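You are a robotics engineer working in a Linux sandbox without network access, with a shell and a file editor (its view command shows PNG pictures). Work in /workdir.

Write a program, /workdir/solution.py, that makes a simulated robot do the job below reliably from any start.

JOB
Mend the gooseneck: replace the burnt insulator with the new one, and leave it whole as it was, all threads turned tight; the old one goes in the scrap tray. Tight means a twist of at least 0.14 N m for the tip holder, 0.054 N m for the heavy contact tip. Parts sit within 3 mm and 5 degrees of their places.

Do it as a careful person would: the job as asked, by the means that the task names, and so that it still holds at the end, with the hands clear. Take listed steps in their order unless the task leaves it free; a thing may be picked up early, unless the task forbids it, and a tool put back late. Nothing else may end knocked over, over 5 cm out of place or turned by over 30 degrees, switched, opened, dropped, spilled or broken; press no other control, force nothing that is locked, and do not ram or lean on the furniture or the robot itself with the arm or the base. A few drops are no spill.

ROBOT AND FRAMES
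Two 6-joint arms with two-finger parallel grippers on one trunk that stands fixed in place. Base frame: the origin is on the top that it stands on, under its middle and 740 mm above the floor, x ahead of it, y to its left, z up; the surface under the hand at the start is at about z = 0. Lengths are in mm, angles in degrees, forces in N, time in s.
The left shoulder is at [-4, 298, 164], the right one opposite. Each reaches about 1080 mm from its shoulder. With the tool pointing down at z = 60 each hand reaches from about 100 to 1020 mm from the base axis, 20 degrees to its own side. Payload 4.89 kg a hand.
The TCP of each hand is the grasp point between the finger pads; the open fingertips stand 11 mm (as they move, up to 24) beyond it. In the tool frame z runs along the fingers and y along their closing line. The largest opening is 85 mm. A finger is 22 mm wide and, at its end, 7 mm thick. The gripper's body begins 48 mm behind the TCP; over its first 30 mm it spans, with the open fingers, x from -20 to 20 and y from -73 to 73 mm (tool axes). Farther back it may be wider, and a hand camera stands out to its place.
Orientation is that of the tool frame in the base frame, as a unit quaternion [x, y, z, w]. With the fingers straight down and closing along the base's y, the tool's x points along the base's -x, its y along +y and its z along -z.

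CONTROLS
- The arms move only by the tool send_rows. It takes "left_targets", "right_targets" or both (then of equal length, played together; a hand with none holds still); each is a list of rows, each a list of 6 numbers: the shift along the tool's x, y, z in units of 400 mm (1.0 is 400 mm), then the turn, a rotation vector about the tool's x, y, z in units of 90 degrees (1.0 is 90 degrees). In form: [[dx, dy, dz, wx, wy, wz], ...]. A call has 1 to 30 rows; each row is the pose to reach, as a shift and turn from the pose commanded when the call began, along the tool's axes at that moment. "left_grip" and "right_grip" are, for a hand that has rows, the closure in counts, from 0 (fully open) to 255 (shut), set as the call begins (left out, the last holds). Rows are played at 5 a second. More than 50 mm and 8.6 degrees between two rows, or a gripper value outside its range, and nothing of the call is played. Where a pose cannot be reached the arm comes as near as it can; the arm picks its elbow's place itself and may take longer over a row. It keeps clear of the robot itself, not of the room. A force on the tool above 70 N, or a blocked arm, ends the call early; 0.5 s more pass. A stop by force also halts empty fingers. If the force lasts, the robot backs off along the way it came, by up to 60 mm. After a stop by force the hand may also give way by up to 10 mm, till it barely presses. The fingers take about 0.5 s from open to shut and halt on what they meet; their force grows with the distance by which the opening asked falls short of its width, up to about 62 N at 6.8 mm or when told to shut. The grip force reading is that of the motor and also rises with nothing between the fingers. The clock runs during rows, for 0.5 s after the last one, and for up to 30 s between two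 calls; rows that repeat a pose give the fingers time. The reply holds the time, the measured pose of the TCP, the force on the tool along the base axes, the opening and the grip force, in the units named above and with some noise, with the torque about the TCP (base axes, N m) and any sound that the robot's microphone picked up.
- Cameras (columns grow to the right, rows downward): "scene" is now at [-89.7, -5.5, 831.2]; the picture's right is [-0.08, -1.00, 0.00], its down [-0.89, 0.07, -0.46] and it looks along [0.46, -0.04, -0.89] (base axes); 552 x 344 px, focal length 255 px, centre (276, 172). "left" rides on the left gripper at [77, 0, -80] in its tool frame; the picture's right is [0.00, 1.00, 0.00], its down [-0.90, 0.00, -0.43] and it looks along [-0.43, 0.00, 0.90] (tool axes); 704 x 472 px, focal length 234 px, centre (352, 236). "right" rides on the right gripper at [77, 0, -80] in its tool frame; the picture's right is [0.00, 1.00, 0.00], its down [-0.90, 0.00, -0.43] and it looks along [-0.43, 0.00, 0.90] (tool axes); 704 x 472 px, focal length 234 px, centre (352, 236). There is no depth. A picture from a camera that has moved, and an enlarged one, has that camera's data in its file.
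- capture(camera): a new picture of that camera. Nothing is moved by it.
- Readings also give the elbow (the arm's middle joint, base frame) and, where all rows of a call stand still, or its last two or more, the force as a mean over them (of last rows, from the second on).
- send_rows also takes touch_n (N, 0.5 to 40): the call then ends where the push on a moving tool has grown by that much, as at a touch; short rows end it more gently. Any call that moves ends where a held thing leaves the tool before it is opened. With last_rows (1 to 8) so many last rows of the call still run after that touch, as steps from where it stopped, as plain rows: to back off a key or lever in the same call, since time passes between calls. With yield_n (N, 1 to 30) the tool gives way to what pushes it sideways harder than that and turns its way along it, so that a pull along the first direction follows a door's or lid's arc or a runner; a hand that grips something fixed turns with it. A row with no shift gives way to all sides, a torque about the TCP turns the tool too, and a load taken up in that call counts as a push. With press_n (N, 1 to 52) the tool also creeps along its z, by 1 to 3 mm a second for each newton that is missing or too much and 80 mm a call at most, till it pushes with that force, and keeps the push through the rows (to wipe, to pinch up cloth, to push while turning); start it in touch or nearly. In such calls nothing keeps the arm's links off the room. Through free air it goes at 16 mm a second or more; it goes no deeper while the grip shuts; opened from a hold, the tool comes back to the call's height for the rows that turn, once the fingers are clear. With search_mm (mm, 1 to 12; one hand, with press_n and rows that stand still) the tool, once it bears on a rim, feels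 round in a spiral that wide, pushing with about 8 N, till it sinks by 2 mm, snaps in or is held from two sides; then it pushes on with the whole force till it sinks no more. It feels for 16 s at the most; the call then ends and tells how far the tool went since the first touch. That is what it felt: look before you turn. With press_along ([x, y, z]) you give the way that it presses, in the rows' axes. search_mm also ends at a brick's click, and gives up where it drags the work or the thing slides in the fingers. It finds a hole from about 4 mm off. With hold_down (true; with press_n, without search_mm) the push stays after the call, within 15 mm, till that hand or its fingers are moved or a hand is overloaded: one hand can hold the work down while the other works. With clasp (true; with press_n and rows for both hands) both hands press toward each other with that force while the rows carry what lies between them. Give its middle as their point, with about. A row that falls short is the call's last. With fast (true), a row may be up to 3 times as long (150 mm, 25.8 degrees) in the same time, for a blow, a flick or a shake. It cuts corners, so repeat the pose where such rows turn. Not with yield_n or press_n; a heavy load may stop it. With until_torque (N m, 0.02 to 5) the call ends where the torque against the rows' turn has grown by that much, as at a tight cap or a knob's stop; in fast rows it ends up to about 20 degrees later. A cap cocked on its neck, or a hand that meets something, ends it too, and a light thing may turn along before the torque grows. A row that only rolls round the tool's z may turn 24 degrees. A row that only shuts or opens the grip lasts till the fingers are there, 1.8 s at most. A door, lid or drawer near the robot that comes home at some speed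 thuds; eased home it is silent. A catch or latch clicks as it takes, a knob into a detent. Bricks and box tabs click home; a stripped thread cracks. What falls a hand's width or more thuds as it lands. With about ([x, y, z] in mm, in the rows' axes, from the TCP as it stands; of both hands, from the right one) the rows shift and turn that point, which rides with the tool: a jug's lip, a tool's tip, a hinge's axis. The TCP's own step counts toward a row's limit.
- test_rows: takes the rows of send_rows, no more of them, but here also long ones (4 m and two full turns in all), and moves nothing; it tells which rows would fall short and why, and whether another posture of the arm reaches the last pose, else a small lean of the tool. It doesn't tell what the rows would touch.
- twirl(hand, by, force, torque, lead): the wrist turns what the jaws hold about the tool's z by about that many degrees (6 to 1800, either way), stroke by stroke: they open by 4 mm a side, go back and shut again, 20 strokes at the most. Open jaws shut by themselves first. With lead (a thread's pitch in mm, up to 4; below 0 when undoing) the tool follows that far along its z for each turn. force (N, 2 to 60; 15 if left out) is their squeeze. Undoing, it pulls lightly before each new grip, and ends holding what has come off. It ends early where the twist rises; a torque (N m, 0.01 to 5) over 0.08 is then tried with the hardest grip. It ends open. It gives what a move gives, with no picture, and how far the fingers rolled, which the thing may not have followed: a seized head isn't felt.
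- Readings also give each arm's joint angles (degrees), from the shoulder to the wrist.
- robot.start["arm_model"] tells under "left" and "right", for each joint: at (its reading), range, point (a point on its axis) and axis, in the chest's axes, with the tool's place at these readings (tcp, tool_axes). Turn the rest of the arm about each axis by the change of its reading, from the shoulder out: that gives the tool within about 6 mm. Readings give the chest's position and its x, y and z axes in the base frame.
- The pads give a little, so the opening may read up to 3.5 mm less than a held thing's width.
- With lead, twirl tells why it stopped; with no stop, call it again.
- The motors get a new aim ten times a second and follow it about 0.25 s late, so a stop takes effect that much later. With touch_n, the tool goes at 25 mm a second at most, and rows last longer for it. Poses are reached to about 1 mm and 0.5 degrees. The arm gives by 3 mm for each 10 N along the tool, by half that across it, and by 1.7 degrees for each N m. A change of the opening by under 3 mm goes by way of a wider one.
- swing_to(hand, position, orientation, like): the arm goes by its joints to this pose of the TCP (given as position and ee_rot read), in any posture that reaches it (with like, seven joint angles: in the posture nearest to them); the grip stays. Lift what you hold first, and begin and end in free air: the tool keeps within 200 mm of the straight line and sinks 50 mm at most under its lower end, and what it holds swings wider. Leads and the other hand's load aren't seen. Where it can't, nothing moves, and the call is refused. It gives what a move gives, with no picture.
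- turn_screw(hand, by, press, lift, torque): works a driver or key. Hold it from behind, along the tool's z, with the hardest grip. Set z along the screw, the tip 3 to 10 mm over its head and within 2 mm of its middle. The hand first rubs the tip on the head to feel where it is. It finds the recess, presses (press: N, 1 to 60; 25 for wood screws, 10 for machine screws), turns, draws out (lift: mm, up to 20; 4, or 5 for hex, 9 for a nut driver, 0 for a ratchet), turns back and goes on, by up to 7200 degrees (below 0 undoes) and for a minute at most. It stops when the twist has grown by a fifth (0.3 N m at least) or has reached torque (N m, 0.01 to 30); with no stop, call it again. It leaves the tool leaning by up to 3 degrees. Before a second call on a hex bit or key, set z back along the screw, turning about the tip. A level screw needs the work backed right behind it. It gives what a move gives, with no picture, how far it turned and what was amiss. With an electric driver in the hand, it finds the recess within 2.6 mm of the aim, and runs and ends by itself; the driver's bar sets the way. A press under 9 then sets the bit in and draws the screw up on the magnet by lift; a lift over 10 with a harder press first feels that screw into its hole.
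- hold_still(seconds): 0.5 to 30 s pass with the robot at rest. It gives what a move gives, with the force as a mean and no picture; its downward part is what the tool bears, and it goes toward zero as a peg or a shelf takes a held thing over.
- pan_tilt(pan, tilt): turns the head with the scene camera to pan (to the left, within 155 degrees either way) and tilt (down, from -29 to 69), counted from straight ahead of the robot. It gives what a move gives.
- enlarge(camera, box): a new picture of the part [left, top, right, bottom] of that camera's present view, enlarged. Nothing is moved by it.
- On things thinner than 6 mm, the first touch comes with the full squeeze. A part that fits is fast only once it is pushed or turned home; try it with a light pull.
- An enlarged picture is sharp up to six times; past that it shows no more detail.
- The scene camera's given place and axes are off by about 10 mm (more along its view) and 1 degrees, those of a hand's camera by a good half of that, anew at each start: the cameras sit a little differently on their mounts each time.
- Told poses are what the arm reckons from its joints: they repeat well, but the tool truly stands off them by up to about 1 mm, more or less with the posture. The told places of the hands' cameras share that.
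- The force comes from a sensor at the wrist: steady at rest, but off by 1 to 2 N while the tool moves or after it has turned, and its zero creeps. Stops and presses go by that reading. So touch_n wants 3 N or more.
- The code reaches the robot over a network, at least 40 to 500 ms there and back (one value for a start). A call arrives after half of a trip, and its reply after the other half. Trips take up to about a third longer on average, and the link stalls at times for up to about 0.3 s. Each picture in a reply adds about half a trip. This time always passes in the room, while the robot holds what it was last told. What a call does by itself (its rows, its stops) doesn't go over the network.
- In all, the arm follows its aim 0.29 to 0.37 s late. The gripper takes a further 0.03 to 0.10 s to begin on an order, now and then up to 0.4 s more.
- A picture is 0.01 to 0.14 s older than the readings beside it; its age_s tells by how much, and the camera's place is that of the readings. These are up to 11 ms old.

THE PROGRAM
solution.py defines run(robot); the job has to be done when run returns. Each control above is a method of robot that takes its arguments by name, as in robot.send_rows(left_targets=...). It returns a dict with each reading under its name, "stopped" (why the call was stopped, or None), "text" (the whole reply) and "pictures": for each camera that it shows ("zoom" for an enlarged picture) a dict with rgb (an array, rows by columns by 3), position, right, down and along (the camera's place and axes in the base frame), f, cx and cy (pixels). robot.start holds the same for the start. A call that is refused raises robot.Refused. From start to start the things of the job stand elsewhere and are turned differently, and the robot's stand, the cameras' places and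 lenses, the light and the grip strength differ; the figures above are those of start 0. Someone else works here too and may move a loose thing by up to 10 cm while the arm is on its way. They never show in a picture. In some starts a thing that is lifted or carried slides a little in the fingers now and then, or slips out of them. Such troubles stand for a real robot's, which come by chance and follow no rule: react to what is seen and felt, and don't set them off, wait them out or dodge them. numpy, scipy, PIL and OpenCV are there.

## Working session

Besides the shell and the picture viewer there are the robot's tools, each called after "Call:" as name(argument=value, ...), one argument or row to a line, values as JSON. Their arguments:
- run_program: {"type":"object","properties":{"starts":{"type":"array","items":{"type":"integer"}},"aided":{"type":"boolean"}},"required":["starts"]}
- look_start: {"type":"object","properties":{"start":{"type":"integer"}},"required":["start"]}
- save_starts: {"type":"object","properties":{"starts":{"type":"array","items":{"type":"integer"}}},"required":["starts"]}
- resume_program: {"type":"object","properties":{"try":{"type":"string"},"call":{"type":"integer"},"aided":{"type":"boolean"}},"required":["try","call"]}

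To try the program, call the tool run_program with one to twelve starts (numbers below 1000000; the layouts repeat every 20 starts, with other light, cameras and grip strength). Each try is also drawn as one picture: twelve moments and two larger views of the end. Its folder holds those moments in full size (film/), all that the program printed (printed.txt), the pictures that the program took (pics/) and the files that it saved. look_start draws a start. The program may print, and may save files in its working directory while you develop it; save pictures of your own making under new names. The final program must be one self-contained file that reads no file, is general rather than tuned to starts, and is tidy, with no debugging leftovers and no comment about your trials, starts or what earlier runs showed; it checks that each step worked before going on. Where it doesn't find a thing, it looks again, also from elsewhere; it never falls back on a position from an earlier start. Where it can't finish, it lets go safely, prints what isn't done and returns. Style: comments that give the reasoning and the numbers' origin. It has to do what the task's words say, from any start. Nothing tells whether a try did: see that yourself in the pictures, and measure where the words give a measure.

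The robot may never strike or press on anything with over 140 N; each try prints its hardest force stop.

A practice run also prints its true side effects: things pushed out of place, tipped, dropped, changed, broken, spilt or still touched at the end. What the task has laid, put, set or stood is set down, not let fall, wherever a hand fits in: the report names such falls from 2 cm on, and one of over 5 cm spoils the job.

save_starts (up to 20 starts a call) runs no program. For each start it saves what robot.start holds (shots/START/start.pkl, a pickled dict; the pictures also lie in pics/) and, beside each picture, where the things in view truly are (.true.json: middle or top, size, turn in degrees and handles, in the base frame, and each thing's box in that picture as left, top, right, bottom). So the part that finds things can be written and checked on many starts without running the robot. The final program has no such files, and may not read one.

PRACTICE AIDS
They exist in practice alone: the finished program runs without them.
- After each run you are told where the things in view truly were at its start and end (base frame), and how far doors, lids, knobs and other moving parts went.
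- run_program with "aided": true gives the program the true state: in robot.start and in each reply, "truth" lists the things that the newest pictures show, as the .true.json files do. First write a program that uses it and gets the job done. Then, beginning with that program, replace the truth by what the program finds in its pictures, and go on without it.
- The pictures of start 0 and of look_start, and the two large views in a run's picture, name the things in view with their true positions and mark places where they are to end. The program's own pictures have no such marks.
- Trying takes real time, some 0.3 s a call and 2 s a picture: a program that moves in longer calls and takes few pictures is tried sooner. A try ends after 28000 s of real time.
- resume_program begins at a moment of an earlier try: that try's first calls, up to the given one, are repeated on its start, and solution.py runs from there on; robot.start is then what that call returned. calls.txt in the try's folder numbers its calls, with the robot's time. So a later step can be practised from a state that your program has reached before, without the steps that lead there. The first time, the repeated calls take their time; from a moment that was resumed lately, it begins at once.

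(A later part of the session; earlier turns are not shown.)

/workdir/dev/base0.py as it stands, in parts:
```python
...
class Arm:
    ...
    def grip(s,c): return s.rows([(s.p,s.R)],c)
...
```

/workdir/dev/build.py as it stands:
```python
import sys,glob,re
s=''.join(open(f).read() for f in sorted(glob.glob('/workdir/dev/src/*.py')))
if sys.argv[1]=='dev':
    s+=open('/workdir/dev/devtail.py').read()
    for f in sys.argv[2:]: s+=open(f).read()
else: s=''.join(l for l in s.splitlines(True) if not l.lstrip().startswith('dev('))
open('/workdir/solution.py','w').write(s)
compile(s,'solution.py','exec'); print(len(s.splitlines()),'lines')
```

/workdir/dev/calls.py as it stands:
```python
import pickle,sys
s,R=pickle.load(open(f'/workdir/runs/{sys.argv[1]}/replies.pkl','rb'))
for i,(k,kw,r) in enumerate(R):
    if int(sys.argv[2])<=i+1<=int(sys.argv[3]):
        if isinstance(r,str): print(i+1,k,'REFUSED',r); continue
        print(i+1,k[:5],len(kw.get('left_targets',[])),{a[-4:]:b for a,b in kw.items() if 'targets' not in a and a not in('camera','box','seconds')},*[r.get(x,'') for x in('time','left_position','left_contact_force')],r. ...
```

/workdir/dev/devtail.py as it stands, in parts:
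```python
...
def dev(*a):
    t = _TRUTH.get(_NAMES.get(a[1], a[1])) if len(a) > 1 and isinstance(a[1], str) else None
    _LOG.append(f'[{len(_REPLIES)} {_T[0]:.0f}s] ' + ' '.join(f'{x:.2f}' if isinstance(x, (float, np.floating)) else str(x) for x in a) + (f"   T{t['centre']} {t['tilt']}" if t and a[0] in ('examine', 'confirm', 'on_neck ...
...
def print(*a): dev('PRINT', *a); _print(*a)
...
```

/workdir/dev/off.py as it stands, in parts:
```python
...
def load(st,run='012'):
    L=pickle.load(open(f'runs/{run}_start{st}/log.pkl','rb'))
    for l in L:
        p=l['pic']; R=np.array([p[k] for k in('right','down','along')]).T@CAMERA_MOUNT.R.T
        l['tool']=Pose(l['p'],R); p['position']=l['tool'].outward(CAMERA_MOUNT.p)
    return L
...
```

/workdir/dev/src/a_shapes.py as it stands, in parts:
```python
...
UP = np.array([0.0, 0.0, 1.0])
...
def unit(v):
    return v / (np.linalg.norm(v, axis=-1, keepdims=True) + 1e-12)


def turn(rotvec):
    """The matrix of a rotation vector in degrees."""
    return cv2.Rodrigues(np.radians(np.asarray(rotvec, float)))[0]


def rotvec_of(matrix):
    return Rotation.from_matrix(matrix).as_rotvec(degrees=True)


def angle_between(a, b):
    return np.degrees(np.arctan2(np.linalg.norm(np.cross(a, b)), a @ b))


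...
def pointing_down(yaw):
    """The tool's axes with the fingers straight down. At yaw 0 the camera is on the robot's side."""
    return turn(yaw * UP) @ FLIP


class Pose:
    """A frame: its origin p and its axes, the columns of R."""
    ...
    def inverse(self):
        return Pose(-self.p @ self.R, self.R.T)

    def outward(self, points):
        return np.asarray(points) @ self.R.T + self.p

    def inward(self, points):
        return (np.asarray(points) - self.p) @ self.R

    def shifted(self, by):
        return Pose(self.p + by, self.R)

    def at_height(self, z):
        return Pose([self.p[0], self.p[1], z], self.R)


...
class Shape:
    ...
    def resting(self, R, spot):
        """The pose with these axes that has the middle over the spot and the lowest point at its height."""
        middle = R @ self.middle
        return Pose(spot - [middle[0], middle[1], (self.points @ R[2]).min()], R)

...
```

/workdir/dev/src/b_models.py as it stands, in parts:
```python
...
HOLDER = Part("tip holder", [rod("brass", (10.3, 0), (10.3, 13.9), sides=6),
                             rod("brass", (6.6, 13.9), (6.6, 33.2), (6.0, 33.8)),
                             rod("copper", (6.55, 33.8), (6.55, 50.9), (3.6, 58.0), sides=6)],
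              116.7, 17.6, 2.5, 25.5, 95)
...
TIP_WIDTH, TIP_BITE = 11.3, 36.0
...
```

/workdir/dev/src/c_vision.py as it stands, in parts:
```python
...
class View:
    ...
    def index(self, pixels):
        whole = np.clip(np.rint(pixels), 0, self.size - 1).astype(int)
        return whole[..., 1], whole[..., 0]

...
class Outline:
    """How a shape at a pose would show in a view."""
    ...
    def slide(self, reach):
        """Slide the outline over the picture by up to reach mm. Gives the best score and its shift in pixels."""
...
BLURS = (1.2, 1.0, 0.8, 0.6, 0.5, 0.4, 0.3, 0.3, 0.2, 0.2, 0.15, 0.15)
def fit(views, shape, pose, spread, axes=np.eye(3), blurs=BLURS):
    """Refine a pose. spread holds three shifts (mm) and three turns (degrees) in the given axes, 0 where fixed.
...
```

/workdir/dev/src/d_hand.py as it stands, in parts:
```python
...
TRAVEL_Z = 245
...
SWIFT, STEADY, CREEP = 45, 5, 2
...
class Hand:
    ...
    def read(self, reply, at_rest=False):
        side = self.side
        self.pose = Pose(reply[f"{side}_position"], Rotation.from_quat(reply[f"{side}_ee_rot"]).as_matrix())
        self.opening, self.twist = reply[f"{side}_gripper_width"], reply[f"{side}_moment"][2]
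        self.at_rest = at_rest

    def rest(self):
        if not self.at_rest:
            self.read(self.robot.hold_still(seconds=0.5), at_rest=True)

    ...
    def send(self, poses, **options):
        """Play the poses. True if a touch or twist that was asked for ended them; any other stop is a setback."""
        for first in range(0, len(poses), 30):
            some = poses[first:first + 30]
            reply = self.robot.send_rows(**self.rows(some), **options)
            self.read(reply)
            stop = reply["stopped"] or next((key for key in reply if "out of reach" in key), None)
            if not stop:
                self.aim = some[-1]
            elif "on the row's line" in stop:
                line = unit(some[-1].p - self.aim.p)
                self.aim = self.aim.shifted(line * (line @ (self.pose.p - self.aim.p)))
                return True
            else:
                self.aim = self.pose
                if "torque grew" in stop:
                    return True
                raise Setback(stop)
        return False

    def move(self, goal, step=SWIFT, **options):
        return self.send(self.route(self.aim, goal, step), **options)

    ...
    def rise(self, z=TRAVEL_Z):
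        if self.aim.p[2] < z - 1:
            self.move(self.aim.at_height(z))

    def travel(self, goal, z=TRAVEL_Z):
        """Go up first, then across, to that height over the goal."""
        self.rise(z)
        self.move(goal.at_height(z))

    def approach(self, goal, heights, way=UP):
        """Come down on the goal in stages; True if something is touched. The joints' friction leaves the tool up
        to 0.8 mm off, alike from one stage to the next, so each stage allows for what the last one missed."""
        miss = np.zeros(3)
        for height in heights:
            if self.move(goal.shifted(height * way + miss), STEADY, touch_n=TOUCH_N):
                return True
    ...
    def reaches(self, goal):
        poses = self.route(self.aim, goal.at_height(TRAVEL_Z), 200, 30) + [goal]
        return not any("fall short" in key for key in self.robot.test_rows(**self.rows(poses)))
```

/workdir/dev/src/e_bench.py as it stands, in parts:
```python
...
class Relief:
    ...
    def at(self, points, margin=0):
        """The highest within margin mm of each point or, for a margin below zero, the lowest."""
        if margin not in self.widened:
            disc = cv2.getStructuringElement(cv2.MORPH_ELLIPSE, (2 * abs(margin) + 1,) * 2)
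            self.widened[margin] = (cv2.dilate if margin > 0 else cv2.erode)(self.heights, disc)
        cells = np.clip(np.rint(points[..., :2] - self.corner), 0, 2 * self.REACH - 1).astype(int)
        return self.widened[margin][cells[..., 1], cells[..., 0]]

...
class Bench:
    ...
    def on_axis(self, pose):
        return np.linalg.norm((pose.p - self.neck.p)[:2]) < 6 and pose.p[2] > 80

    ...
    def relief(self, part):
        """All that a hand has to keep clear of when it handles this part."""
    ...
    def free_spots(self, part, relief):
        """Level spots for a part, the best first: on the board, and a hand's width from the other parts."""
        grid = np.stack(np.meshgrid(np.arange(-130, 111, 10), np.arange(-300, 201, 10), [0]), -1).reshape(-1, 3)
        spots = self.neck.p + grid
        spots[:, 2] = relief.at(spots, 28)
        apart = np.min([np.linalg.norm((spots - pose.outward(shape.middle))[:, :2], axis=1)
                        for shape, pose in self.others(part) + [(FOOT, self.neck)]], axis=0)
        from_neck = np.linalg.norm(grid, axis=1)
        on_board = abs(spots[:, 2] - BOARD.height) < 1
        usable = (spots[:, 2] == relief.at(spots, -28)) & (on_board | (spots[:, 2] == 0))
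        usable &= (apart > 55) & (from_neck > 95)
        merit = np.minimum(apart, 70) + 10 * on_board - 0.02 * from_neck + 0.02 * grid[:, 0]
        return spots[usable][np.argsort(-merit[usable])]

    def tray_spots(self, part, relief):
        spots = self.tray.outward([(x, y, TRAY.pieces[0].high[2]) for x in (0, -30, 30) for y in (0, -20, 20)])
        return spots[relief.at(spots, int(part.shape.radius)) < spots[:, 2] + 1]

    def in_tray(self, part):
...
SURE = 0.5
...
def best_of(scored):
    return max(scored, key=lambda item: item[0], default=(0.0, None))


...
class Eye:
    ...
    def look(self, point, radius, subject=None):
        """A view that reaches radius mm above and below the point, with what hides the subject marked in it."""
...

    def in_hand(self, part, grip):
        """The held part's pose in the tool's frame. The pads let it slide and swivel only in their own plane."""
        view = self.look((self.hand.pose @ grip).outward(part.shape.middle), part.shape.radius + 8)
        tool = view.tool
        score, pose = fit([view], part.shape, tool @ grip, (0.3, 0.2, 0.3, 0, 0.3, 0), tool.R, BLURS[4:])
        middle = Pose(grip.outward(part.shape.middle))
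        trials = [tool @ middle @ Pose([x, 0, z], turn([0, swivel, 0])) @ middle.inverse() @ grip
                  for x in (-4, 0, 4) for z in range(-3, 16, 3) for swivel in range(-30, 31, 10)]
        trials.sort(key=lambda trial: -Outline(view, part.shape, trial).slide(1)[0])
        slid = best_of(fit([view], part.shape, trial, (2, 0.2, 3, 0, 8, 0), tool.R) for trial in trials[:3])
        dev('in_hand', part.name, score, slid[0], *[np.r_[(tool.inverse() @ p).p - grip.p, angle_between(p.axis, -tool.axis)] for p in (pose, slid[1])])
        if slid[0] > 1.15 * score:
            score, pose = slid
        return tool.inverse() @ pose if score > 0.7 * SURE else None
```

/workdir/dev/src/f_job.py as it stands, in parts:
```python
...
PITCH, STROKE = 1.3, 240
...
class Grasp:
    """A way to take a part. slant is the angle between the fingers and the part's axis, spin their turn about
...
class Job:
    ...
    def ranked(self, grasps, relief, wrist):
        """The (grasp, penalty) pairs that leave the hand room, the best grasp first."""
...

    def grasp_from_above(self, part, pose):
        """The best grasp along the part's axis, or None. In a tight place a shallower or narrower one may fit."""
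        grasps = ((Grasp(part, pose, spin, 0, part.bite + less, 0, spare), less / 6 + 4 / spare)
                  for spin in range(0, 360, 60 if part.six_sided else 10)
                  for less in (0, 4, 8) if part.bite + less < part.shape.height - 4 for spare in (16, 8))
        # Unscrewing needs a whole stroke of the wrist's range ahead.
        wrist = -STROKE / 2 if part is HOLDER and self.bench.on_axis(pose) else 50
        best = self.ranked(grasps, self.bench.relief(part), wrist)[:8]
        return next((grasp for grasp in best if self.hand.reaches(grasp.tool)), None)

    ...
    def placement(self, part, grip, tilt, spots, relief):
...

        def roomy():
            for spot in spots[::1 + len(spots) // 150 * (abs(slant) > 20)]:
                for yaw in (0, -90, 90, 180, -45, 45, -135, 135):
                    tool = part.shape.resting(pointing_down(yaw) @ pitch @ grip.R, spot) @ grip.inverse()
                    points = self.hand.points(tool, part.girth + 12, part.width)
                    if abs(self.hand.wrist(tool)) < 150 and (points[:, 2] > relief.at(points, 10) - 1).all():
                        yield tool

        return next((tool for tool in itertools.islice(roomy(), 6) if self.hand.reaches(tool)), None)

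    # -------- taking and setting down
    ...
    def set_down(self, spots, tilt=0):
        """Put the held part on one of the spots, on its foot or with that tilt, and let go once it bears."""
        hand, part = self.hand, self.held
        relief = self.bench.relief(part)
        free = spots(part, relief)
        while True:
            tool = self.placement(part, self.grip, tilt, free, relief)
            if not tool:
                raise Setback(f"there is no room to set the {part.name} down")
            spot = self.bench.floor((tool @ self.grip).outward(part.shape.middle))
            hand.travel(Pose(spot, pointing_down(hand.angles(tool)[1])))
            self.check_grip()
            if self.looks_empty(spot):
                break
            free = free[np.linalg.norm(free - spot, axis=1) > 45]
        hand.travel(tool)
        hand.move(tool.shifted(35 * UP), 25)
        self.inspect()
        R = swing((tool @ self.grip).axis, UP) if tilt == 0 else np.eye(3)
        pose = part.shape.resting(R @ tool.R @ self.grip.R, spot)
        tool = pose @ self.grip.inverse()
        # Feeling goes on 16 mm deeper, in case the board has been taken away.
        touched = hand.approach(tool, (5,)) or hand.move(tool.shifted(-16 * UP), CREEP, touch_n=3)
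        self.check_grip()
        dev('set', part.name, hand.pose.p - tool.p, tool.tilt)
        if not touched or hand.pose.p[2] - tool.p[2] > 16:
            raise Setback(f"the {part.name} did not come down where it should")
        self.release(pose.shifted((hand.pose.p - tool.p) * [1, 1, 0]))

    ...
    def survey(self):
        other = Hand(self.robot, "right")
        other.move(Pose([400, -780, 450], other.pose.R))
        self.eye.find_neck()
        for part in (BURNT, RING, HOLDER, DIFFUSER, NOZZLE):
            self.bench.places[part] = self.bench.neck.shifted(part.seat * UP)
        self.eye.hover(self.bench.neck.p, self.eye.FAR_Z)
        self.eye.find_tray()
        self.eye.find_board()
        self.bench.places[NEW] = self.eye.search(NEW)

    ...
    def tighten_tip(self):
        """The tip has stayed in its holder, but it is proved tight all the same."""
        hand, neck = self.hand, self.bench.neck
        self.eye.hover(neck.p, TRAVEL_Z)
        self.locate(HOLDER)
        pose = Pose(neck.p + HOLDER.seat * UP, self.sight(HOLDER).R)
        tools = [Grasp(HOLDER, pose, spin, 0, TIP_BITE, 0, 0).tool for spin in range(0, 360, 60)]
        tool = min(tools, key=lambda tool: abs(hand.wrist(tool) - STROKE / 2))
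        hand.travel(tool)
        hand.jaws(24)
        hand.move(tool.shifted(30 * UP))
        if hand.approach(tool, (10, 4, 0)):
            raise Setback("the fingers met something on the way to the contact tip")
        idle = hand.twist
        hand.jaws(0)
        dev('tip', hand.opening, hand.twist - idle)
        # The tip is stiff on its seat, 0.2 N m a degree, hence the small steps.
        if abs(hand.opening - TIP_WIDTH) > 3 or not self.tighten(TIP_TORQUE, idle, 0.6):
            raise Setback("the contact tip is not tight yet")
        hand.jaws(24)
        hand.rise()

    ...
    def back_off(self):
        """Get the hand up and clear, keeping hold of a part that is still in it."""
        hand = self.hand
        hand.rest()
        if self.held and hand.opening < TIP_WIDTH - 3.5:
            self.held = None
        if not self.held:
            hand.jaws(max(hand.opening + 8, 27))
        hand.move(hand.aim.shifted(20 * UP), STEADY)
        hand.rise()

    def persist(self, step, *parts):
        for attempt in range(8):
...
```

```bash
cd /workdir && for s in 0 2 12; do echo "== $s"; cut -c1-230 runs/013_start$s/log.txt | head -70; done
```

```text
== 0
[0 0s] STEP find the gooseneck, the tray and the new insulator
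[19 24s] cal [-4.51 -5.28  5.31 -0.57 -0.21  0.14  0.15 -5.66 -0.16] [300.16 -99.93   0.  ] [0.86 0.83 0.9  0.84 0.78 0.75 0.84 0.74]
[23 36s] flat red 0.77 [300.03  40.83   0.  ]
[24 36s] flat dark 0.97 [ 325.05 -249.96    0.  ]
[28 40s] lead new insulator 0.88 [ 387.49 -166.97   15.8 ] 0.42   T[387.0, -167.0, 16.0] 0
[38 60s] examine new insulator 0.86 [ 386.98 -166.94   15.8 ] 0.00   T[387.0, -167.0, 16.0] 0
[38 60s] STEP take off the nozzle
[44 73s] confirm nozzle 0.95 [-0.42 -0.04  0.  ]   T[300.0, -100.0, 142.0] 0
[49 81s] confirm nozzle 0.93 [0.64 0.22 0.  ]   T[300.0, -100.0, 142.0] 0
[51 85s] closed nozzle 28.10 [0.42 0.04 0.1 ] 51.78 0 44.00 [-0.   0.  44.4]
[52 87s] heard pop [300.8, -100.0, 165.5]
[58 95s] empty [ 380.16 -239.93   13.  ] 0
[62 100s] in_hand nozzle 0.15 0.34 [-0.02 -0.04 -0.02  0.  ] [-11.72   0.01  11.06  23.38]   T[378.0, -239.0, 50.0] 4
[63 103s] set nozzle [ 0.5  -0.57 37.8 ] 180.00
[63 103s] PRINT Setback: the nozzle did not come down where it should
[70 111s] empty [ 380.16 -239.93   13.  ] 0
[74 116s] in_hand nozzle 0.16 0.35 [ 0.   -0.07 -0.01  0.  ] [-14.58  -0.15  13.87  28.24]   T[379.0, -239.0, 50.0] 4
[75 119s] set nozzle [-12.63  -0.42  24.25] 151.76
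[75 119s] PRINT Setback: the nozzle did not come down where it should
[82 127s] empty [ 380.16 -239.93   13.  ] 0
[86 133s] in_hand nozzle 0.36 0.50 [ 0.03 -0.01  0.14 28.26] [12.69 -0.1  18.69  8.21]   T[375.0, -239.0, 68.0] 26
[88 137s] set nozzle [2.97 0.2  5.72] 171.78
[91 142s] STEP take off the gas diffuser
[96 147s] confirm gas diffuser 0.85 [-0.31  0.09  0.  ]   T[300.0, -100.0, 140.0] 0
[101 154s] confirm gas diffuser 0.85 [-0.18 -0.13  0.  ]   T[300.0, -100.0, 140.0] 0
[103 157s] closed gas diffuser 19.90 [-0.58 -0.33  0.36] 51.85 0 36.00 [-0.    0.   26.84]
[110 166s] empty [ 310.16 -219.93   13.  ] 0
[114 172s] in_hand gas diffuser 0.68 0.90 [-0.08 -0.05  0.09  0.01] [-0.04 -0.08 -0.42  3.  ]   T[312.0, -220.0, 61.0] 0
[116 177s] set gas diffuser [ 1.05 -0.55  0.8 ] 177.00
[119 182s] STEP take off the tip holder
[124 191s] confirm tip holder 0.89 [0.22 0.16 0.  ]   T[300.0, -100.0, 134.0] 0
[129 200s] confirm tip holder 0.91 [-0.01  0.1   0.  ]   T[300.0, -100.0, 134.0] 0
[131 203s] closed tip holder 17.60 [-0.47 -0.13  0.68] -128.30 0 33.60 [-0.    0.   34.92]
[132 204s] pull 0 0.00 [ 4.65  0.   -1.65]
[135 210s] pull 1 0.00 [5.75 1.   0.98]
[141 222s] pull 2 0.00 [ 5.75  0.5  -2.18]
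[147 234s] pull 3 0.00 [ 5.85  0.6  -2.25]
[153 246s] pull 4 0.00 [ 5.95  0.9  -2.32]
[159 258s] pull 5 1.70 [ 5.95  0.5  -0.48]
[168 263s] PRINT Setback: there is no room to set the tip holder down
[176 269s] PRINT Setback: there is no room to set the tip holder down
[184 275s] PRINT Setback: there is no room to set the tip holder down
[192 281s] PRINT Setback: there is no room to set the tip holder down
[200 287s] PRINT Setback: there is no room to set the tip holder down
[208 292s] PRINT Setback: there is no room to set the tip holder down
[216 298s] PRINT Setback: there is no room to set the tip holder down
[224 304s] PRINT Setback: there is no room to set the tip holder down
[224 304s] PRINT Stopped: one step went wrong again and again. Not done: take off the tip holder; take off the seat ring; put the burnt insulator in the scrap tray; put on the new insulator; put on the seat ring; put on the tip ho
[232 310s] PRINT Setback: there is no room to set the tip holder down
[242 319s] PRINT Setback: there is no room to set the tip holder down
[252 328s] PRINT Setback: there is no room to set the tip holder down
[262 338s] PRINT Setback: there is no room to set the tip holder down
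[272 346s] PRINT Setback: there is no room to set the tip holder down
[276 355s] PRINT Setback: left hand out of reach, approached as far as the arm can
[278 358s] PRINT Setback: left hand out of reach, approached as far as the arm can
[280 360s] PRINT Setback: left hand out of reach, approached as far as the arm can
[280 360s] PRINT The hand could not be cleared.
== 2
[0 0s] STEP find the gooseneck, the tray and the new insulator
[19 20s] cal [  0.67  -1.63 -14.84  -0.51   0.31   0.16  -4.07   3.65  -0.11] [250.47 -99.96   0.  ] [0.67 0.81 0.87 0.76 0.7  0.84 0.56 0.72]
[23 31s] flat red 0.77 [250.58  40.98   0.  ]
[24 31s] flat dark 0.96 [ 275.94 -250.2     0.  ]
[28 33s] lead new insulator 0.82 [261.84 -64.13  23.6 ] 176.83   T[262.0, -64.0, 26.0] 13
[38 49s] examine new insulator 0.52 [262.3  -64.1   26.35] 12.96   T[262.0, -64.0, 26.0] 13
[38 49s] STEP take off the nozzle
[44 60s] confirm nozzle 0.89 [-0.06  0.13  0.  ]   T[250.0, -100.0, 142.0] 0
[49 67s] confirm nozzle 0.88 [ 0.02 -0.17  0.  ]   T[250.0, -100.0, 142.0] 0
[51 70s] closed nozzle 27.60 [0.77 0.   0.4 ] 46.04 0 44.00 [-0.   0.  44.4]
[52 72s] heard pop [250.6, -100.1, 165.2]
[58 78s] empty [ 330.47 -219.96   13.  ] 0
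[62 82s] in_hand nozzle 0.84 0.84 [-0.04  0.17 -0.2   0.  ] [-0.04  0.17 -0.25  0.05]   T[331.0, -220.0, 84.0] 0
[64 87s] set nozzle [ 0.71  0.13 -0.2 ] 179.99
[67 91s] STEP take off the gas diffuser
[72 96s] confirm gas diffuser 0.74 [ 0.11 -0.03  0.  ]   T[250.0, -100.0, 140.0] 0
[77 101s] confirm gas diffuser 0.74 [-0.03 -0.1   0.  ]   T[250.0, -100.0, 140.0] 0
[79 104s] closed gas diffuser 19.60 [-0.45 -0.01 -0.44] 46.03 0 36.00 [-0.    0.   26.84]
[86 112s] empty [ 260.47 -219.96   13.  ] 0
[90 116s] in_hand gas diffuser 0.79 0.79 [ 0.06  0.04 -0.11  0.07] [ 0.25  0.05 -0.37  0.16]   T[260.0, -220.0, 57.0] 0
[92 121s] set gas diffuser [ 0.23 -0.4   0.1 ] 179.93
[95 125s] STEP take off the tip holder
[100 133s] confirm tip holder 0.84 [0.18 0.08 0.  ]   T[250.0, -100.0, 134.0] 0
[105 140s] confirm tip holder 0.88 [-0.37 -0.13  0.  ]   T[250.0, -100.0, 134.0] 0
[107 143s] closed tip holder 17.60 [-0.08  0.31 -0.22] -123.90 0 33.60 [-0.    0.   34.92]
[108 144s] pull 0 0.00 [ 0.81  0.38 -2.15]
[111 149s] pull 1 0.00 [ 1.11  0.38 -1.92]
[117 160s] pull 2 0.00 [ 1.31  0.88 -2.08]
[123 170s] pull 3 0.00 [ 1.31  1.08 -2.35]
[129 181s] pull 4 0.00 [ 1.41  1.08 -2.52]
[135 192s] pull 5 2.50 [1.21 0.48 0.12]
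[144 197s] PRINT Setback: there is no room to set the tip holder down
[152 200s] PRINT Setback: there is no room to set the tip holder down
[160 204s] PRINT Setback: there is no room to set the tip holder down
[168 208s] PRINT Setback: there is no room to set the tip holder down
[176 212s] PRINT Setback: there is no room to set the tip holder down
[184 216s] PRINT Setback: there is no room to set the tip holder down
[192 219s] PRINT Setback: there is no room to set the tip holder down
[200 223s] PRINT Setback: there is no room to set the tip holder down
[200 223s] PRINT Stopped: one step went wrong again and again. Not done: take off the tip holder; take off the seat ring; put the burnt insulator in the scrap tray; put on the new insulator; put on the seat ring; put on the tip ho
[208 227s] PRINT Setback: there is no room to set the tip holder down
[218 234s] PRINT Setback: there is no room to set the tip holder down
[228 240s] PRINT Setback: there is no room to set the tip holder down
[238 247s] PRINT Setback: there is no room to set the tip holder down
[248 253s] PRINT Setback: there is no room to set the tip holder down
[258 260s] PRINT Setback: there is no room to set the tip holder down
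[260 263s] PRINT Setback: left hand out of reach, approached as far as the arm can
[262 265s] PRINT Setback: left hand out of reach, approached as far as the arm can
[262 265s] PRINT The hand could not be cleared.
== 12
[0 0s] STEP find the gooseneck, the tray and the new insulator
[19 19s] cal [ 2.02  1.8  -4.05 -0.62 -0.16 -0.37  5.12 -0.22  0.3 ] [300.07 -99.96   0.  ] [0.84 0.82 0.82 0.81 0.81 0.66 0.69 0.57]
[23 29s] flat red 0.73 [300.59  41.28   0.  ]
[24 29s] flat dark 0.96 [ 222.32 -280.46    0.  ]
[28 31s] lead new insulator 0.85 [ 264.5  -178.57   12.9 ] 100.89   T[264.0, -179.0, 13.0] 100
[38 48s] examine new insulator 0.82 [ 264.15 -179.07   12.49] 100.02   T[264.0, -179.0, 13.0] 100
[38 48s] STEP take off the nozzle
[44 58s] confirm nozzle 0.92 [-0.22  0.17  0.  ]   T[300.0, -100.0, 142.0] 0
[49 65s] confirm nozzle 0.90 [ 0.35 -0.06  0.  ]   T[300.0, -100.0, 142.0] 0
[51 68s] closed nozzle 28.10 [ 0.   -0.24  0.8 ] 51.68 0 44.00 [-0.   0.  44.4]
[52 69s] heard pop [300.4, -100.1, 165.8]
[60 72s] PRINT Setback: there is no room to set the nozzle down
[68 76s] PRINT Setback: there is no room to set the nozzle down
[76 79s] PRINT Setback: there is no room to set the nozzle down
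[84 83s] PRINT Setback: there is no room to set the nozzle down
[92 86s] PRINT Setback: there is no room to set the nozzle down
[100 90s] PRINT Setback: there is no room to set the nozzle down
[108 94s] PRINT Setback: there is no room to set the nozzle down
[116 97s] PRINT Setback: there is no room to set the nozzle down
[116 97s] PRINT Stopped: one step went wrong again and again. Not done: take off the nozzle; take off the gas diffuser; take off the tip holder; take off the seat ring; put the burnt insulator in the scrap tray; put on the new ins
[124 101s] PRINT Setback: there is no room to set the nozzle down
[134 107s] PRINT Setback: there is no room to set the nozzle down
[144 113s] PRINT Setback: there is no room to set the nozzle down
[154 120s] PRINT Setback: there is no room to set the nozzle down
[164 126s] PRINT Setback: there is no room to set the nozzle down
[168 132s] PRINT Setback: left hand out of reach, approached as far as the arm can
[170 134s] PRINT Setback: left hand out of reach, approached as far as the arm can
[172 136s] PRINT Setback: left hand out of reach, approached as far as the arm can
[172 136s] PRINT The hand could not be cleared.
```

```bash
cd /workdir && python - <<'E'
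import pickle
s,R=pickle.load(open('runs/013_start0/replies.pkl','rb'))
for i in (62,74,86,87,114,115):
    print(i+1,R[i][0],len(R[i][1].get('left_targets',[])),R[i][1].get('left_targets',[0])[-1]); print(R[i][2]['text'][:900]); print()
print(R[162][2]['text'][:900])
E
python dev/calls.py 013_start0 52 64 nozzle; python dev/calls.py 013_start0 110 132
```

```text
63 send_rows 6 [0.0, 0.0, 0.075, 0.0, 0.0, 0.0]
time: 102.9
left_position: [381.0, -240.5, 95.3]
left_ee_rot: [-0.001, 1.0, -0.003, 0.0]
left_contact_force: [-0.4, -0.4, 1.3]
left_moment: [0.04, -0.17, 0.0]
left_gripper_width: 24.2
left_gripper_force: 61.8
left_joint angles: [53.5, 38.3, 0.0, 75.9, 114.4, 89.8, 53.6]
left_elbow: [211.1, 203.9, 497.9]
right_position: [399.8, -779.9, 449.9]
right_ee_rot: [0.0, 1.0, 0.0, 0.0]
right_contact_force: [0.1, -0.2, 0.4]
right_moment: [0.04, 0.02, 0.02]
right_gripper_width: 85.0
right_gripper_force: 0.1
right_joint angles: [-62.3, -0.2, 0.0, 75.0, 74.8, 90.0, -62.3]
right_elbow: [66.1, -415.0, 589.1]
left joints allow a turn about the tool's z of: [220.0, -120.0]
chest position: [-0.1, -0.2, 164.0]
chest axes: [[1.0, 0.0, 0.0], [0.0, 1.0, 0.0], [0.0, 0.0, 1.0]]
head pan, tilt: [-4.4, 62.6]
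stopped in row 2 (left hand): the force on the tool changed by as much as was asked; the commanded pose now

75 send_rows 5 [-0.03682706145247309, 0.00035614149662137605, 0.040872669313933054, -1.9240769222315516e-05, 0.3137627163172893, 1.726314749693175e-05]
time: 118.8
left_position: [382.6, -240.2, 95.4]
left_ee_rot: [-0.002, 1.0, -0.003, -0.023]
left_contact_force: [-1.3, -0.3, 0.8]
left_moment: [-0.08, 0.05, -0.02]
left_gripper_width: 23.8
left_gripper_force: 61.8
left_joint angles: [52.7, 38.8, 0.0, 74.5, 112.0, 87.7, 52.8]
left_elbow: [216.1, 204.1, 495.0]
right_position: [399.8, -779.9, 449.8]
right_ee_rot: [0.0, 1.0, 0.0, 0.0]
right_contact_force: [-0.1, 0.9, 0.9]
right_moment: [-0.11, -0.01, 0.02]
right_gripper_width: 85.0
right_gripper_force: 0.1
right_joint angles: [-62.4, -0.2, 0.0, 75.0, 74.7, 90.0, -62.3]
right_elbow: [65.9, -415.1, 589.0]
left joints allow a turn about the tool's z of: [220.0, -120.0]
chest position: [0.0, -0.2, 164.0]
chest axes: [[1.0, 0.0, 0.0], [0.0, 1.0, 0.0], [0.0, 0.0, 1.0]]
head pan, tilt: [-4.4, 62.6]
stopped in row 3 (left hand): the force on the tool changed by as much as was asked; the commanded po

87 send_rows 3 [-0.0014877873950314324, 0.00020205509171447033, 0.032328811662077614, -0.00011433359335566932, -0.22246664124043242, 4.427139123294677e-05]
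time: 135.6
left_position: [392.9, -239.5, 96.8]
left_ee_rot: [0.0, 0.996, -0.003, -0.092]
left_contact_force: [-0.6, 0.0, -0.4]
left_moment: [0.0, -0.17, 0.0]
left_gripper_width: 23.8
left_gripper_force: 62.1
left_joint angles: [50.0, 41.3, 0.0, 69.2, 103.8, 81.7, 49.6]
left_elbow: [234.7, 201.1, 483.0]
right_position: [399.7, -779.9, 449.8]
right_ee_rot: [0.0, 1.0, 0.0, 0.0]
right_contact_force: [-0.1, -0.2, 0.3]
right_moment: [0.03, -0.01, 0.02]
right_gripper_width: 85.0
right_gripper_force: 0.1
right_joint angles: [-62.3, -0.2, 0.0, 75.0, 74.7, 90.0, -62.3]
right_elbow: [66.1, -415.1, 589.1]
left joints allow a turn about the tool's z of: [220.0, -120.0]
chest position: [-0.1, -0.2, 164.0]
chest axes: [[1.0, 0.0, 0.0], [0.0, 1.0, 0.0], [0.0, 0.0, 1.0]]
head pan, tilt: [-4.4, 62.6]

88 send_rows 11 [-0.007503117167750304, -1.2863651392507336e-05, 0.05196107261492472, 0.0, 0.0, 0.0]
time: 137.0
left_position: [392.6, -239.5, 95.2]
left_ee_rot: [0.0, 0.996, -0.003, -0.093]
left_contact_force: [0.2, -0.4, 0.5]
left_moment: [0.04, 0.02, -0.02]
left_gripper_width: 23.8
left_gripper_force: 61.6
left_joint angles: [50.0, 41.3, 0.0, 69.3, 104.0, 81.7, 49.6]
left_elbow: [235.0, 200.1, 483.1]
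right_position: [399.8, -779.9, 449.9]
right_ee_rot: [0.0, 1.0, 0.0, 0.0]
right_contact_force: [0.0, -0.3, 0.4]
right_moment: [0.05, -0.01, 0.02]
right_gripper_width: 85.0
right_gripper_force: 0.2
right_joint angles: [-62.3, -0.2, 0.0, 75.0, 74.8, 90.0, -62.3]
right_elbow: [66.1, -415.1, 589.1]
left joints allow a turn about the tool's z of: [220.0, -120.0]
chest position: [-0.1, -0.2, 164.0]
chest axes: [[1.0, 0.0, 0.0], [0.0, 1.0, 0.0], [0.0, 0.0, 1.0]]
head pan, tilt: [-4.4, 62.6]
stopped in row 3 (left hand): the force on the tool changed by as much as was asked; the commanded pose 

115 send_rows 7 [-0.003390248613274309, 0.00018394713234542336, 0.07587892059736585, -3.3735878497352325e-05, 0.03331278404328605, 1.9003548456168264e-06]
time: 175.1
left_position: [311.1, -220.3, 48.3]
left_ee_rot: [0.0, 0.999, -0.002, -0.045]
left_contact_force: [-0.5, -0.3, -0.9]
left_moment: [0.03, -0.06, 0.01]
left_gripper_width: 19.9
left_gripper_force: 61.9
left_joint angles: [55.8, 36.4, 0.0, 86.3, 120.0, 85.6, 55.7]
left_elbow: [196.0, 207.0, 506.0]
right_position: [399.8, -779.8, 449.8]
right_ee_rot: [0.0, 1.0, 0.0, 0.0]
right_contact_force: [0.3, 0.1, 0.5]
right_moment: [-0.01, 0.04, 0.01]
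right_gripper_width: 85.0
right_gripper_force: 0.0
right_joint angles: [-62.3, -0.2, 0.0, 75.0, 74.8, 90.0, -62.3]
right_elbow: [65.0, -414.9, 589.0]
left joints allow a turn about the tool's z of: [230.0, -120.0]
chest position: [-0.1, -0.2, 164.0]
chest axes: [[1.0, 0.0, 0.0], [0.0, 1.0, 0.0], [0.0, 0.0, 1.0]]
head pan, tilt: [-4.4, 62.6]

116 send_rows 11 [-0.002745945392283318, -2.776721360362444e-06, 0.052428139163930056, 0.0, 0.0, 0.0]
time: 177.2
left_position: [310.9, -220.4, 40.6]
left_ee_rot: [0.0, 0.999, -0.002, -0.045]
left_contact_force: [-0.1, 0.3, 0.6]
left_moment: [-0.06, -0.02, -0.01]
left_gripper_width: 19.9
left_gripper_force: 61.9
left_joint angles: [55.8, 37.0, 0.0, 86.6, 120.9, 85.6, 55.7]
left_elbow: [197.9, 204.8, 503.1]
right_position: [399.8, -779.8, 449.8]
right_ee_rot: [0.0, 1.0, 0.0, 0.0]
right_contact_force: [0.0, 0.1, 0.6]
right_moment: [0.0, 0.0, 0.01]
right_gripper_width: 85.0
right_gripper_force: 0.0
right_joint angles: [-62.3, -0.2, 0.0, 75.0, 74.8, 90.0, -62.3]
right_elbow: [65.0, -414.9, 589.0]
left joints allow a turn about the tool's z of: [230.0, -120.0]
chest position: [-0.1, -0.2, 164.0]
chest axes: [[1.0, 0.0, 0.0], [0.0, 1.0, 0.0], [0.0, 0.0, 1.0]]
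head pan, tilt: [-4.4, 62.6]
stopped in row 6 (left hand): the force on the tool changed by as much as was asked; the commanded pose no

left hand would fall short: row 2, 3 (row 2: the arm would meet the other arm; short by 13.0 mm and 4.0 degrees; no clear posture reaches the last pose from here; it does with the tool turned by [-15.0, 0.0, 1.0] degrees about the base axes)
52 send_ 5 {} 87.2 [300.8, -100.0, 165.5] [-0.1, 0.1, -1.7] -0.02 28.1 61.9  pop 
53 send_ 6 {} 89.4 [300.6, -99.7, 220.4] [0.2, 0.0, -1.7] -0.02 28.1 61.5   
54 send_ 1 {} 90.6 [300.9, -99.6, 245.2] [0.1, -0.6, -1.4] -0.02 28.1 62.0   
55 test_ 2 {}         
56 send_ 4 {} 93.4 [380.0, -240.1, 244.6] [-0.1, 0.0, -1.3] -0.01 28.1 62.0   
57 hold_ 0 {} 94.8 [379.8, -239.8, 244.8] [-0.6, -0.4, -0.9] -0.03 28.1 61.3   
58 enlar 0 {}         ([300.0, -100.0, 101.0], 0, -90.0) ([379.0, -240.0, 237.0], 0, -90.0) 
59 send_ 1 {} 96.7 [379.8, -239.8, 244.8] [-0.6, -0.2, -0.7] -0.01 28.1 61.8   
60 send_ 7 {} 99.0 [380.5, -239.9, 95.3] [-0.3, 0.1, 6.5] -0.01 24.2 61.8   
61 hold_ 0 {} 100.5 [380.4, -240.0, 95.2] [-0.1, 0.2, 6.6] -0.01 24.2 61.5   
62 enlar 0 {}         ([300.0, -100.0, 101.0], 0, -90.0) ([378.0, -239.0, 50.0], 4, -106.0) 
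63 send_ 6 {'ch_n': 4} 102.9 [381.0, -240.5, 95.3] [-0.4, -0.4, 1.3] 0.0 24.2 61.8 row 2 (left hand): the force on the tool changed by as much as was asked; the c  
64 hold_ 0 {} 104.2 [380.8, -240.4, 95.3] [-0.2, -0.4, -0.2] 0.01 23.8 61.7   
110 enlar 0 {}         
111 send_ 1 {} 167.9 [317.5, -219.7, 247.8] [0.1, 0.3, -0.7] -0.01 19.9 61.9   
112 send_ 7 {} 170.3 [310.9, -220.1, 78.7] [0.9, 0.1, 0.1] 0.0 19.9 61.8   
113 hold_ 0 {} 171.7 [311.0, -220.2, 78.8] [1.2, 0.3, 0.1] 0.0 19.9 62.0   
114 enlar 0 {}         
115 send_ 7 {'ch_n': 4} 175.1 [311.1, -220.3, 48.3] [-0.5, -0.3, -0.9] 0.01 19.9 61.9   
116 send_ 11 {'ch_n': 3} 177.2 [310.9, -220.4, 40.6] [-0.1, 0.3, 0.6] -0.01 19.9 61.9 row 6 (left hand): the force on the tool changed by as much as was asked; the c  
117 send_ 1 {'grip': 159} 178.6 [310.9, -220.3, 40.5] [0.3, 0.6, 0.4] -0.01 32.4 0.1   
118 send_ 2 {} 180.0 [311.0, -220.4, 60.8] [-0.1, 0.4, -0.4] 0.0 32.4 0.0   
119 send_ 5 {} 182.0 [318.8, -219.5, 245.0] [0.1, 0.7, -1.0] 0.0 32.4 0.1   
120 test_ 8 {}         
121 send_ 23 {} 188.0 [308.9, -99.8, 245.4] [2.9, 0.5, -0.8] -0.01 32.4 0.1   
122 send_ 1 {'grip': 154} 189.9 [309.0, -99.8, 245.3] [2.3, 0.7, -0.6] 0.0 33.5 0.2   
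123 hold_ 0 {} 191.3 [309.0, -99.8, 245.3] [2.7, 0.8, -0.9] -0.01 33.5 0.1   
124 enlar 0 {}         
125 send_ 1 {} 193.4 [307.6, -99.8, 219.2] [3.2, 0.4, 0.4] 0.0 33.5 0.2   
126 send_ 12 {'ch_n': 4} 196.8 [305.8, -99.8, 163.4] [0.2, 0.1, 0.0] -0.01 33.5 0.1   
127 send_ 2 {'ch_n': 4} 198.2 [300.0, -99.6, 157.1] [-0.3, 0.1, 0.1] 0.01 33.5 0.1   
128 hold_ 0 {} 199.6 [300.1, -99.6, 157.0] [0.2, 0.4, 0.3] 0.0 33.5 0.1   
129 enlar 0 {}         
130 send_ 2 {} 201.8 [299.9, -99.6, 152.1] [0.1, -0.1, -0.2] 0.0 33.5 0.0   
131 send_ 1 {'grip': 255} 203.2 [299.9, -99.8, 152.3] [0.4, -1.3, 0.6] 0.0 17.6 61.6   
132 send_ 1 {} 204.4 [299.9, -99.8, 152.3] [0.9, -1.0, -5.5] -0.01 17.6 61.5   
```

```bash
cd /workdir && python - <<'E'
import pickle
s,R=pickle.load(open('runs/013_start0/replies.pkl','rb'))
print(R[62][2]['stopped']); print(list(R[62][2].keys())); print(R[62][2]['text'][800:])
print(set(r[2]['stopped'][16:] for r in R if isinstance(r[2],dict) and r[2].get('stopped')))
E
grep -rhoE "stopped in row[^\"]{0,400}" runs/0[01][0-9]_start0/printed.txt | cut -c18- | sort | uniq -c | sort -rn | head -8
```

```text
stopped in row 2 (left hand): the force on the tool changed by as much as was asked; the commanded pose now lies on the row's line, as far along as the tool got
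['stopped', 'text', 'time', 'left_position', 'left_ee_rot', 'left_contact_force', 'left_moment', 'left_gripper_width', 'left_gripper_force', 'left_joint angles', 'left_elbow', 'right_position', 'right_ee_rot', 'right_contact_force', 'right_moment', 'right_gripper_width', 'right_gripper_force', 'right_joint angles', 'right_elbow', "left joints allow a turn about the tool's z of", 'chest position', 'chest axes', 'head pan, tilt', 'stopped in row 2 (left hand)', 'truth', 'pictures']
 in row 2 (left hand): the force on the tool changed by as much as was asked; the commanded pose now lies on the row's line, as far along as the tool got
{" (left hand): the force on the tool changed by as much as was asked; the commanded pose now lies on the row's line, as far along as the tool got"}
      6 (right hand): the force on the tool changed by as muc
      5  (right hand): the force on the tool changed by as mu
      4  (right hand): the force on the tool changed by as much as was asked; the commanded pose now lies on the row's line, as far along as the tool got {}
      1 (right hand): the force on the tool passed its limit 
      1 (left hand): the arm was blocked (arm near the robot's body); the commanded pose is now the measured one
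      1 (left hand): the arm was blocked (arm near the robot'
      1 (left hand)': 
      1  (right hand): the torque grew by the amount asked; the commanded pose is now the measured one
```

```bash
cd /workdir && cat > /tmp/ed.py <<'E'
def sub(f, a, b):
    p='/workdir/dev/src/'+f; s=open(p).read()
    assert s.count(a)==1, (f, s.count(a), a[:70])
    open(p,'w').write(s.replace(a,b))
E
cp /tmp/ed.py dev/ed.py; python - <<'E'
exec(open('/workdir/dev/ed.py').read())
sub('d_hand.py','''                line = unit(some[-1].p - self.aim.p)
                self.aim = self.aim.shifted(line * (line @ (self.pose.p - self.aim.p)))
''','''                step = self.aim.inverse() @ some[-1]
                share = np.clip(step.p @ self.aim.inward(self.pose.p) / (step.p @ step.p + 1e-9), 0, 1)
                self.aim = self.aim @ Pose(share * step.p, turn(share * rotvec_of(step.R)))
''')
sub('d_hand.py','''        self.rise(z)
        self.move(goal.at_height(z))
''','''        self.rise(z)
        # Each stop leaves the commanded pose a little uncertain; in free air the measured one shows where it is.
        drift = self.aim.inverse() @ self.pose
        if np.linalg.norm(drift.p) > 1.5 or np.linalg.norm(rotvec_of(drift.R)) > 0.7:
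            self.rest()
            dev('drift', drift.p, rotvec_of(drift.R))
            self.aim = self.pose
        self.move(goal.at_height(z))
''')
sub('e_bench.py','''        return spots[usable][np.argsort(-merit[usable])]
''','''        chosen = []
        for spot in spots[usable][np.argsort(-merit[usable])]:
            if all(np.linalg.norm(spot - other) > 25 for other in chosen):
                chosen.append(spot)
        return chosen
''')
sub('e_bench.py','''        return spots[relief.at(spots, int(part.shape.radius)) < spots[:, 2] + 1]
''','''        return [spot for spot in spots if relief.at(spot, int(part.shape.radius)) < spot[2] + 1]
''')
s=open('/workdir/dev/src/e_bench.py').read()
i=s.index('    def in_hand(')
s=s[:i]+'''    def in_hand(self, part, grip):
        """The held part's pose in the tool's frame, or None. The pads let it slide and swivel only in their own
        plane. A close view serves for small slides; a wider one follows if it has gone farther."""
        middle = Pose(grip.outward(part.shape.middle))
        for reach in (12, part.shape.height):
            view = self.look(self.hand.pose.outward(middle.p + reach / 2 * UP), part.shape.radius + reach / 2 + 3)
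            tool = view.tool
            score, pose = fit([view], part.shape, tool @ grip, (0.3, 0.2, 0.3, 0, 0.3, 0), tool.R, BLURS[4:])
            trials = [tool @ middle @ Pose([x, 0, z], turn([0, swivel, 0])) @ middle.inverse() @ grip
                      for x in (-4, 0, 4) for z in np.arange(-3, reach + 1, 3) for swivel in range(-30, 31, 10)]
            trials.sort(key=lambda trial: -Outline(view, part.shape, trial).slide(1)[0])
            slid = best_of(fit([view], part.shape, trial, (2, 0.2, 3, 0, 8, 0), tool.R) for trial in trials[:4])
            dev('in_hand', part.name, score, slid[0], *[np.r_[(tool.inverse() @ p).p - grip.p, angle_between(p.axis, -tool.axis)] for p in (pose, slid[1])])
            if slid[0] > 1.15 * score:
                score, pose = slid
            if score > SURE:
                return tool.inverse() @ pose
        return None


'''
open('/workdir/dev/src/e_bench.py','w').write(s)
sub('f_job.py','''    def grasp_from_above(self, part, pose):
        """The best grasp along the part's axis, or None. In a tight place a shallower or narrower one may fit."""
''','''    def grasp_on_neck(self, part, pose, bite, wrist):
        """Nothing else is as high as the neck, so here the wrist's range alone decides."""
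        return min((Grasp(part, pose, spin, 0, bite, 0, 16) for spin in range(0, 360, 60 if part.six_sided else 10)),
                   key=lambda grasp: abs(self.hand.wrist(grasp.tool) - wrist))

    def grasp_from_above(self, part, pose):
        """The best grasp along the part's axis, or None. In a tight place a shallower or narrower one may fit."""
        if self.bench.on_axis(pose):
            return self.grasp_on_neck(part, pose, part.bite, -STROKE / 2 if part is HOLDER else 50)
''')
sub('f_job.py','''        # Unscrewing needs a whole stroke of the wrist's range ahead.
        wrist = -STROKE / 2 if part is HOLDER and self.bench.on_axis(pose) else 50
        best = self.ranked(grasps, self.bench.relief(part), wrist)[:8]
''','''        best = self.ranked(grasps, self.bench.relief(part), 50)[:8]
''')
sub('f_job.py','''        def roomy():
            for spot in spots[::1 + len(spots) // 150 * (abs(slant) > 20)]:
                for yaw in (0, -90, 90, 180, -45, 45, -135, 135):
                    tool = part.shape.resting(pointing_down(yaw) @ pitch @ grip.R, spot) @ grip.inverse()
                    points = self.hand.points(tool, part.girth + 12, part.width)
                    if abs(self.hand.wrist(tool)) < 150 and (points[:, 2] > relief.at(points, 10) - 1).all():
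                        yield tool

        return next((tool for tool in itertools.islice(roomy(), 6) if self.hand.reaches(tool)), None)
''','''        def roomy(spot):
            for yaw in (0, -90, 90, 180, -45, 45, -135, 135):
                tool = part.shape.resting(pointing_down(yaw) @ pitch @ grip.R, spot) @ grip.inverse()
                points = self.hand.points(tool, part.girth + 12, part.width)
                if abs(self.hand.wrist(tool)) < 150 and (points[:, 2] > relief.at(points, 10) - 1).all():
                    yield tool

        tools = (tool for spot in spots for tool in itertools.islice(roomy(spot), 3))
        return next((tool for tool in itertools.islice(tools, 30) if self.hand.reaches(tool)), None)
''')
sub('f_job.py','''            free = free[np.linalg.norm(free - spot, axis=1) > 45]
        hand.travel(tool)
        hand.move(tool.shifted(35 * UP), 25)
''','''            free = [other for other in free if np.linalg.norm(other - spot) > 45]
        if tool.tilt < 179:
            hand.travel(tool)
        # From this height not even a part that has slid to the fingertips would touch.
        hand.move(tool.shifted(max(part.shape.height - part.bite + 5, 30) * UP), 25)
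''')
sub('f_job.py','''        if not touched or hand.pose.p[2] - tool.p[2] > 16:
''','''        if not touched:
''')
sub('f_job.py','''        other.move(Pose([400, -780, 450], other.pose.R))
''','''        other.move(Pose([360, -410, 680], other.pose.R))
''')
sub('f_job.py','''        tools = [Grasp(HOLDER, pose, spin, 0, TIP_BITE, 0, 0).tool for spin in range(0, 360, 60)]
        tool = min(tools, key=lambda tool: abs(hand.wrist(tool) - STROKE / 2))
''','''        tool = self.grasp_on_neck(HOLDER, pose, TIP_BITE, STROKE / 2).tool
''')
sub('f_job.py','''        hand.move(hand.aim.shifted(20 * UP), STEADY)
        hand.rise()

    def persist''','''        if hand.aim.p[2] < TRAVEL_Z - 20:
            hand.move(hand.aim.shifted(20 * UP), STEADY)
        hand.rise()

    def persist''')
E
python dev/build.py dev
```

```text
1490 lines
```

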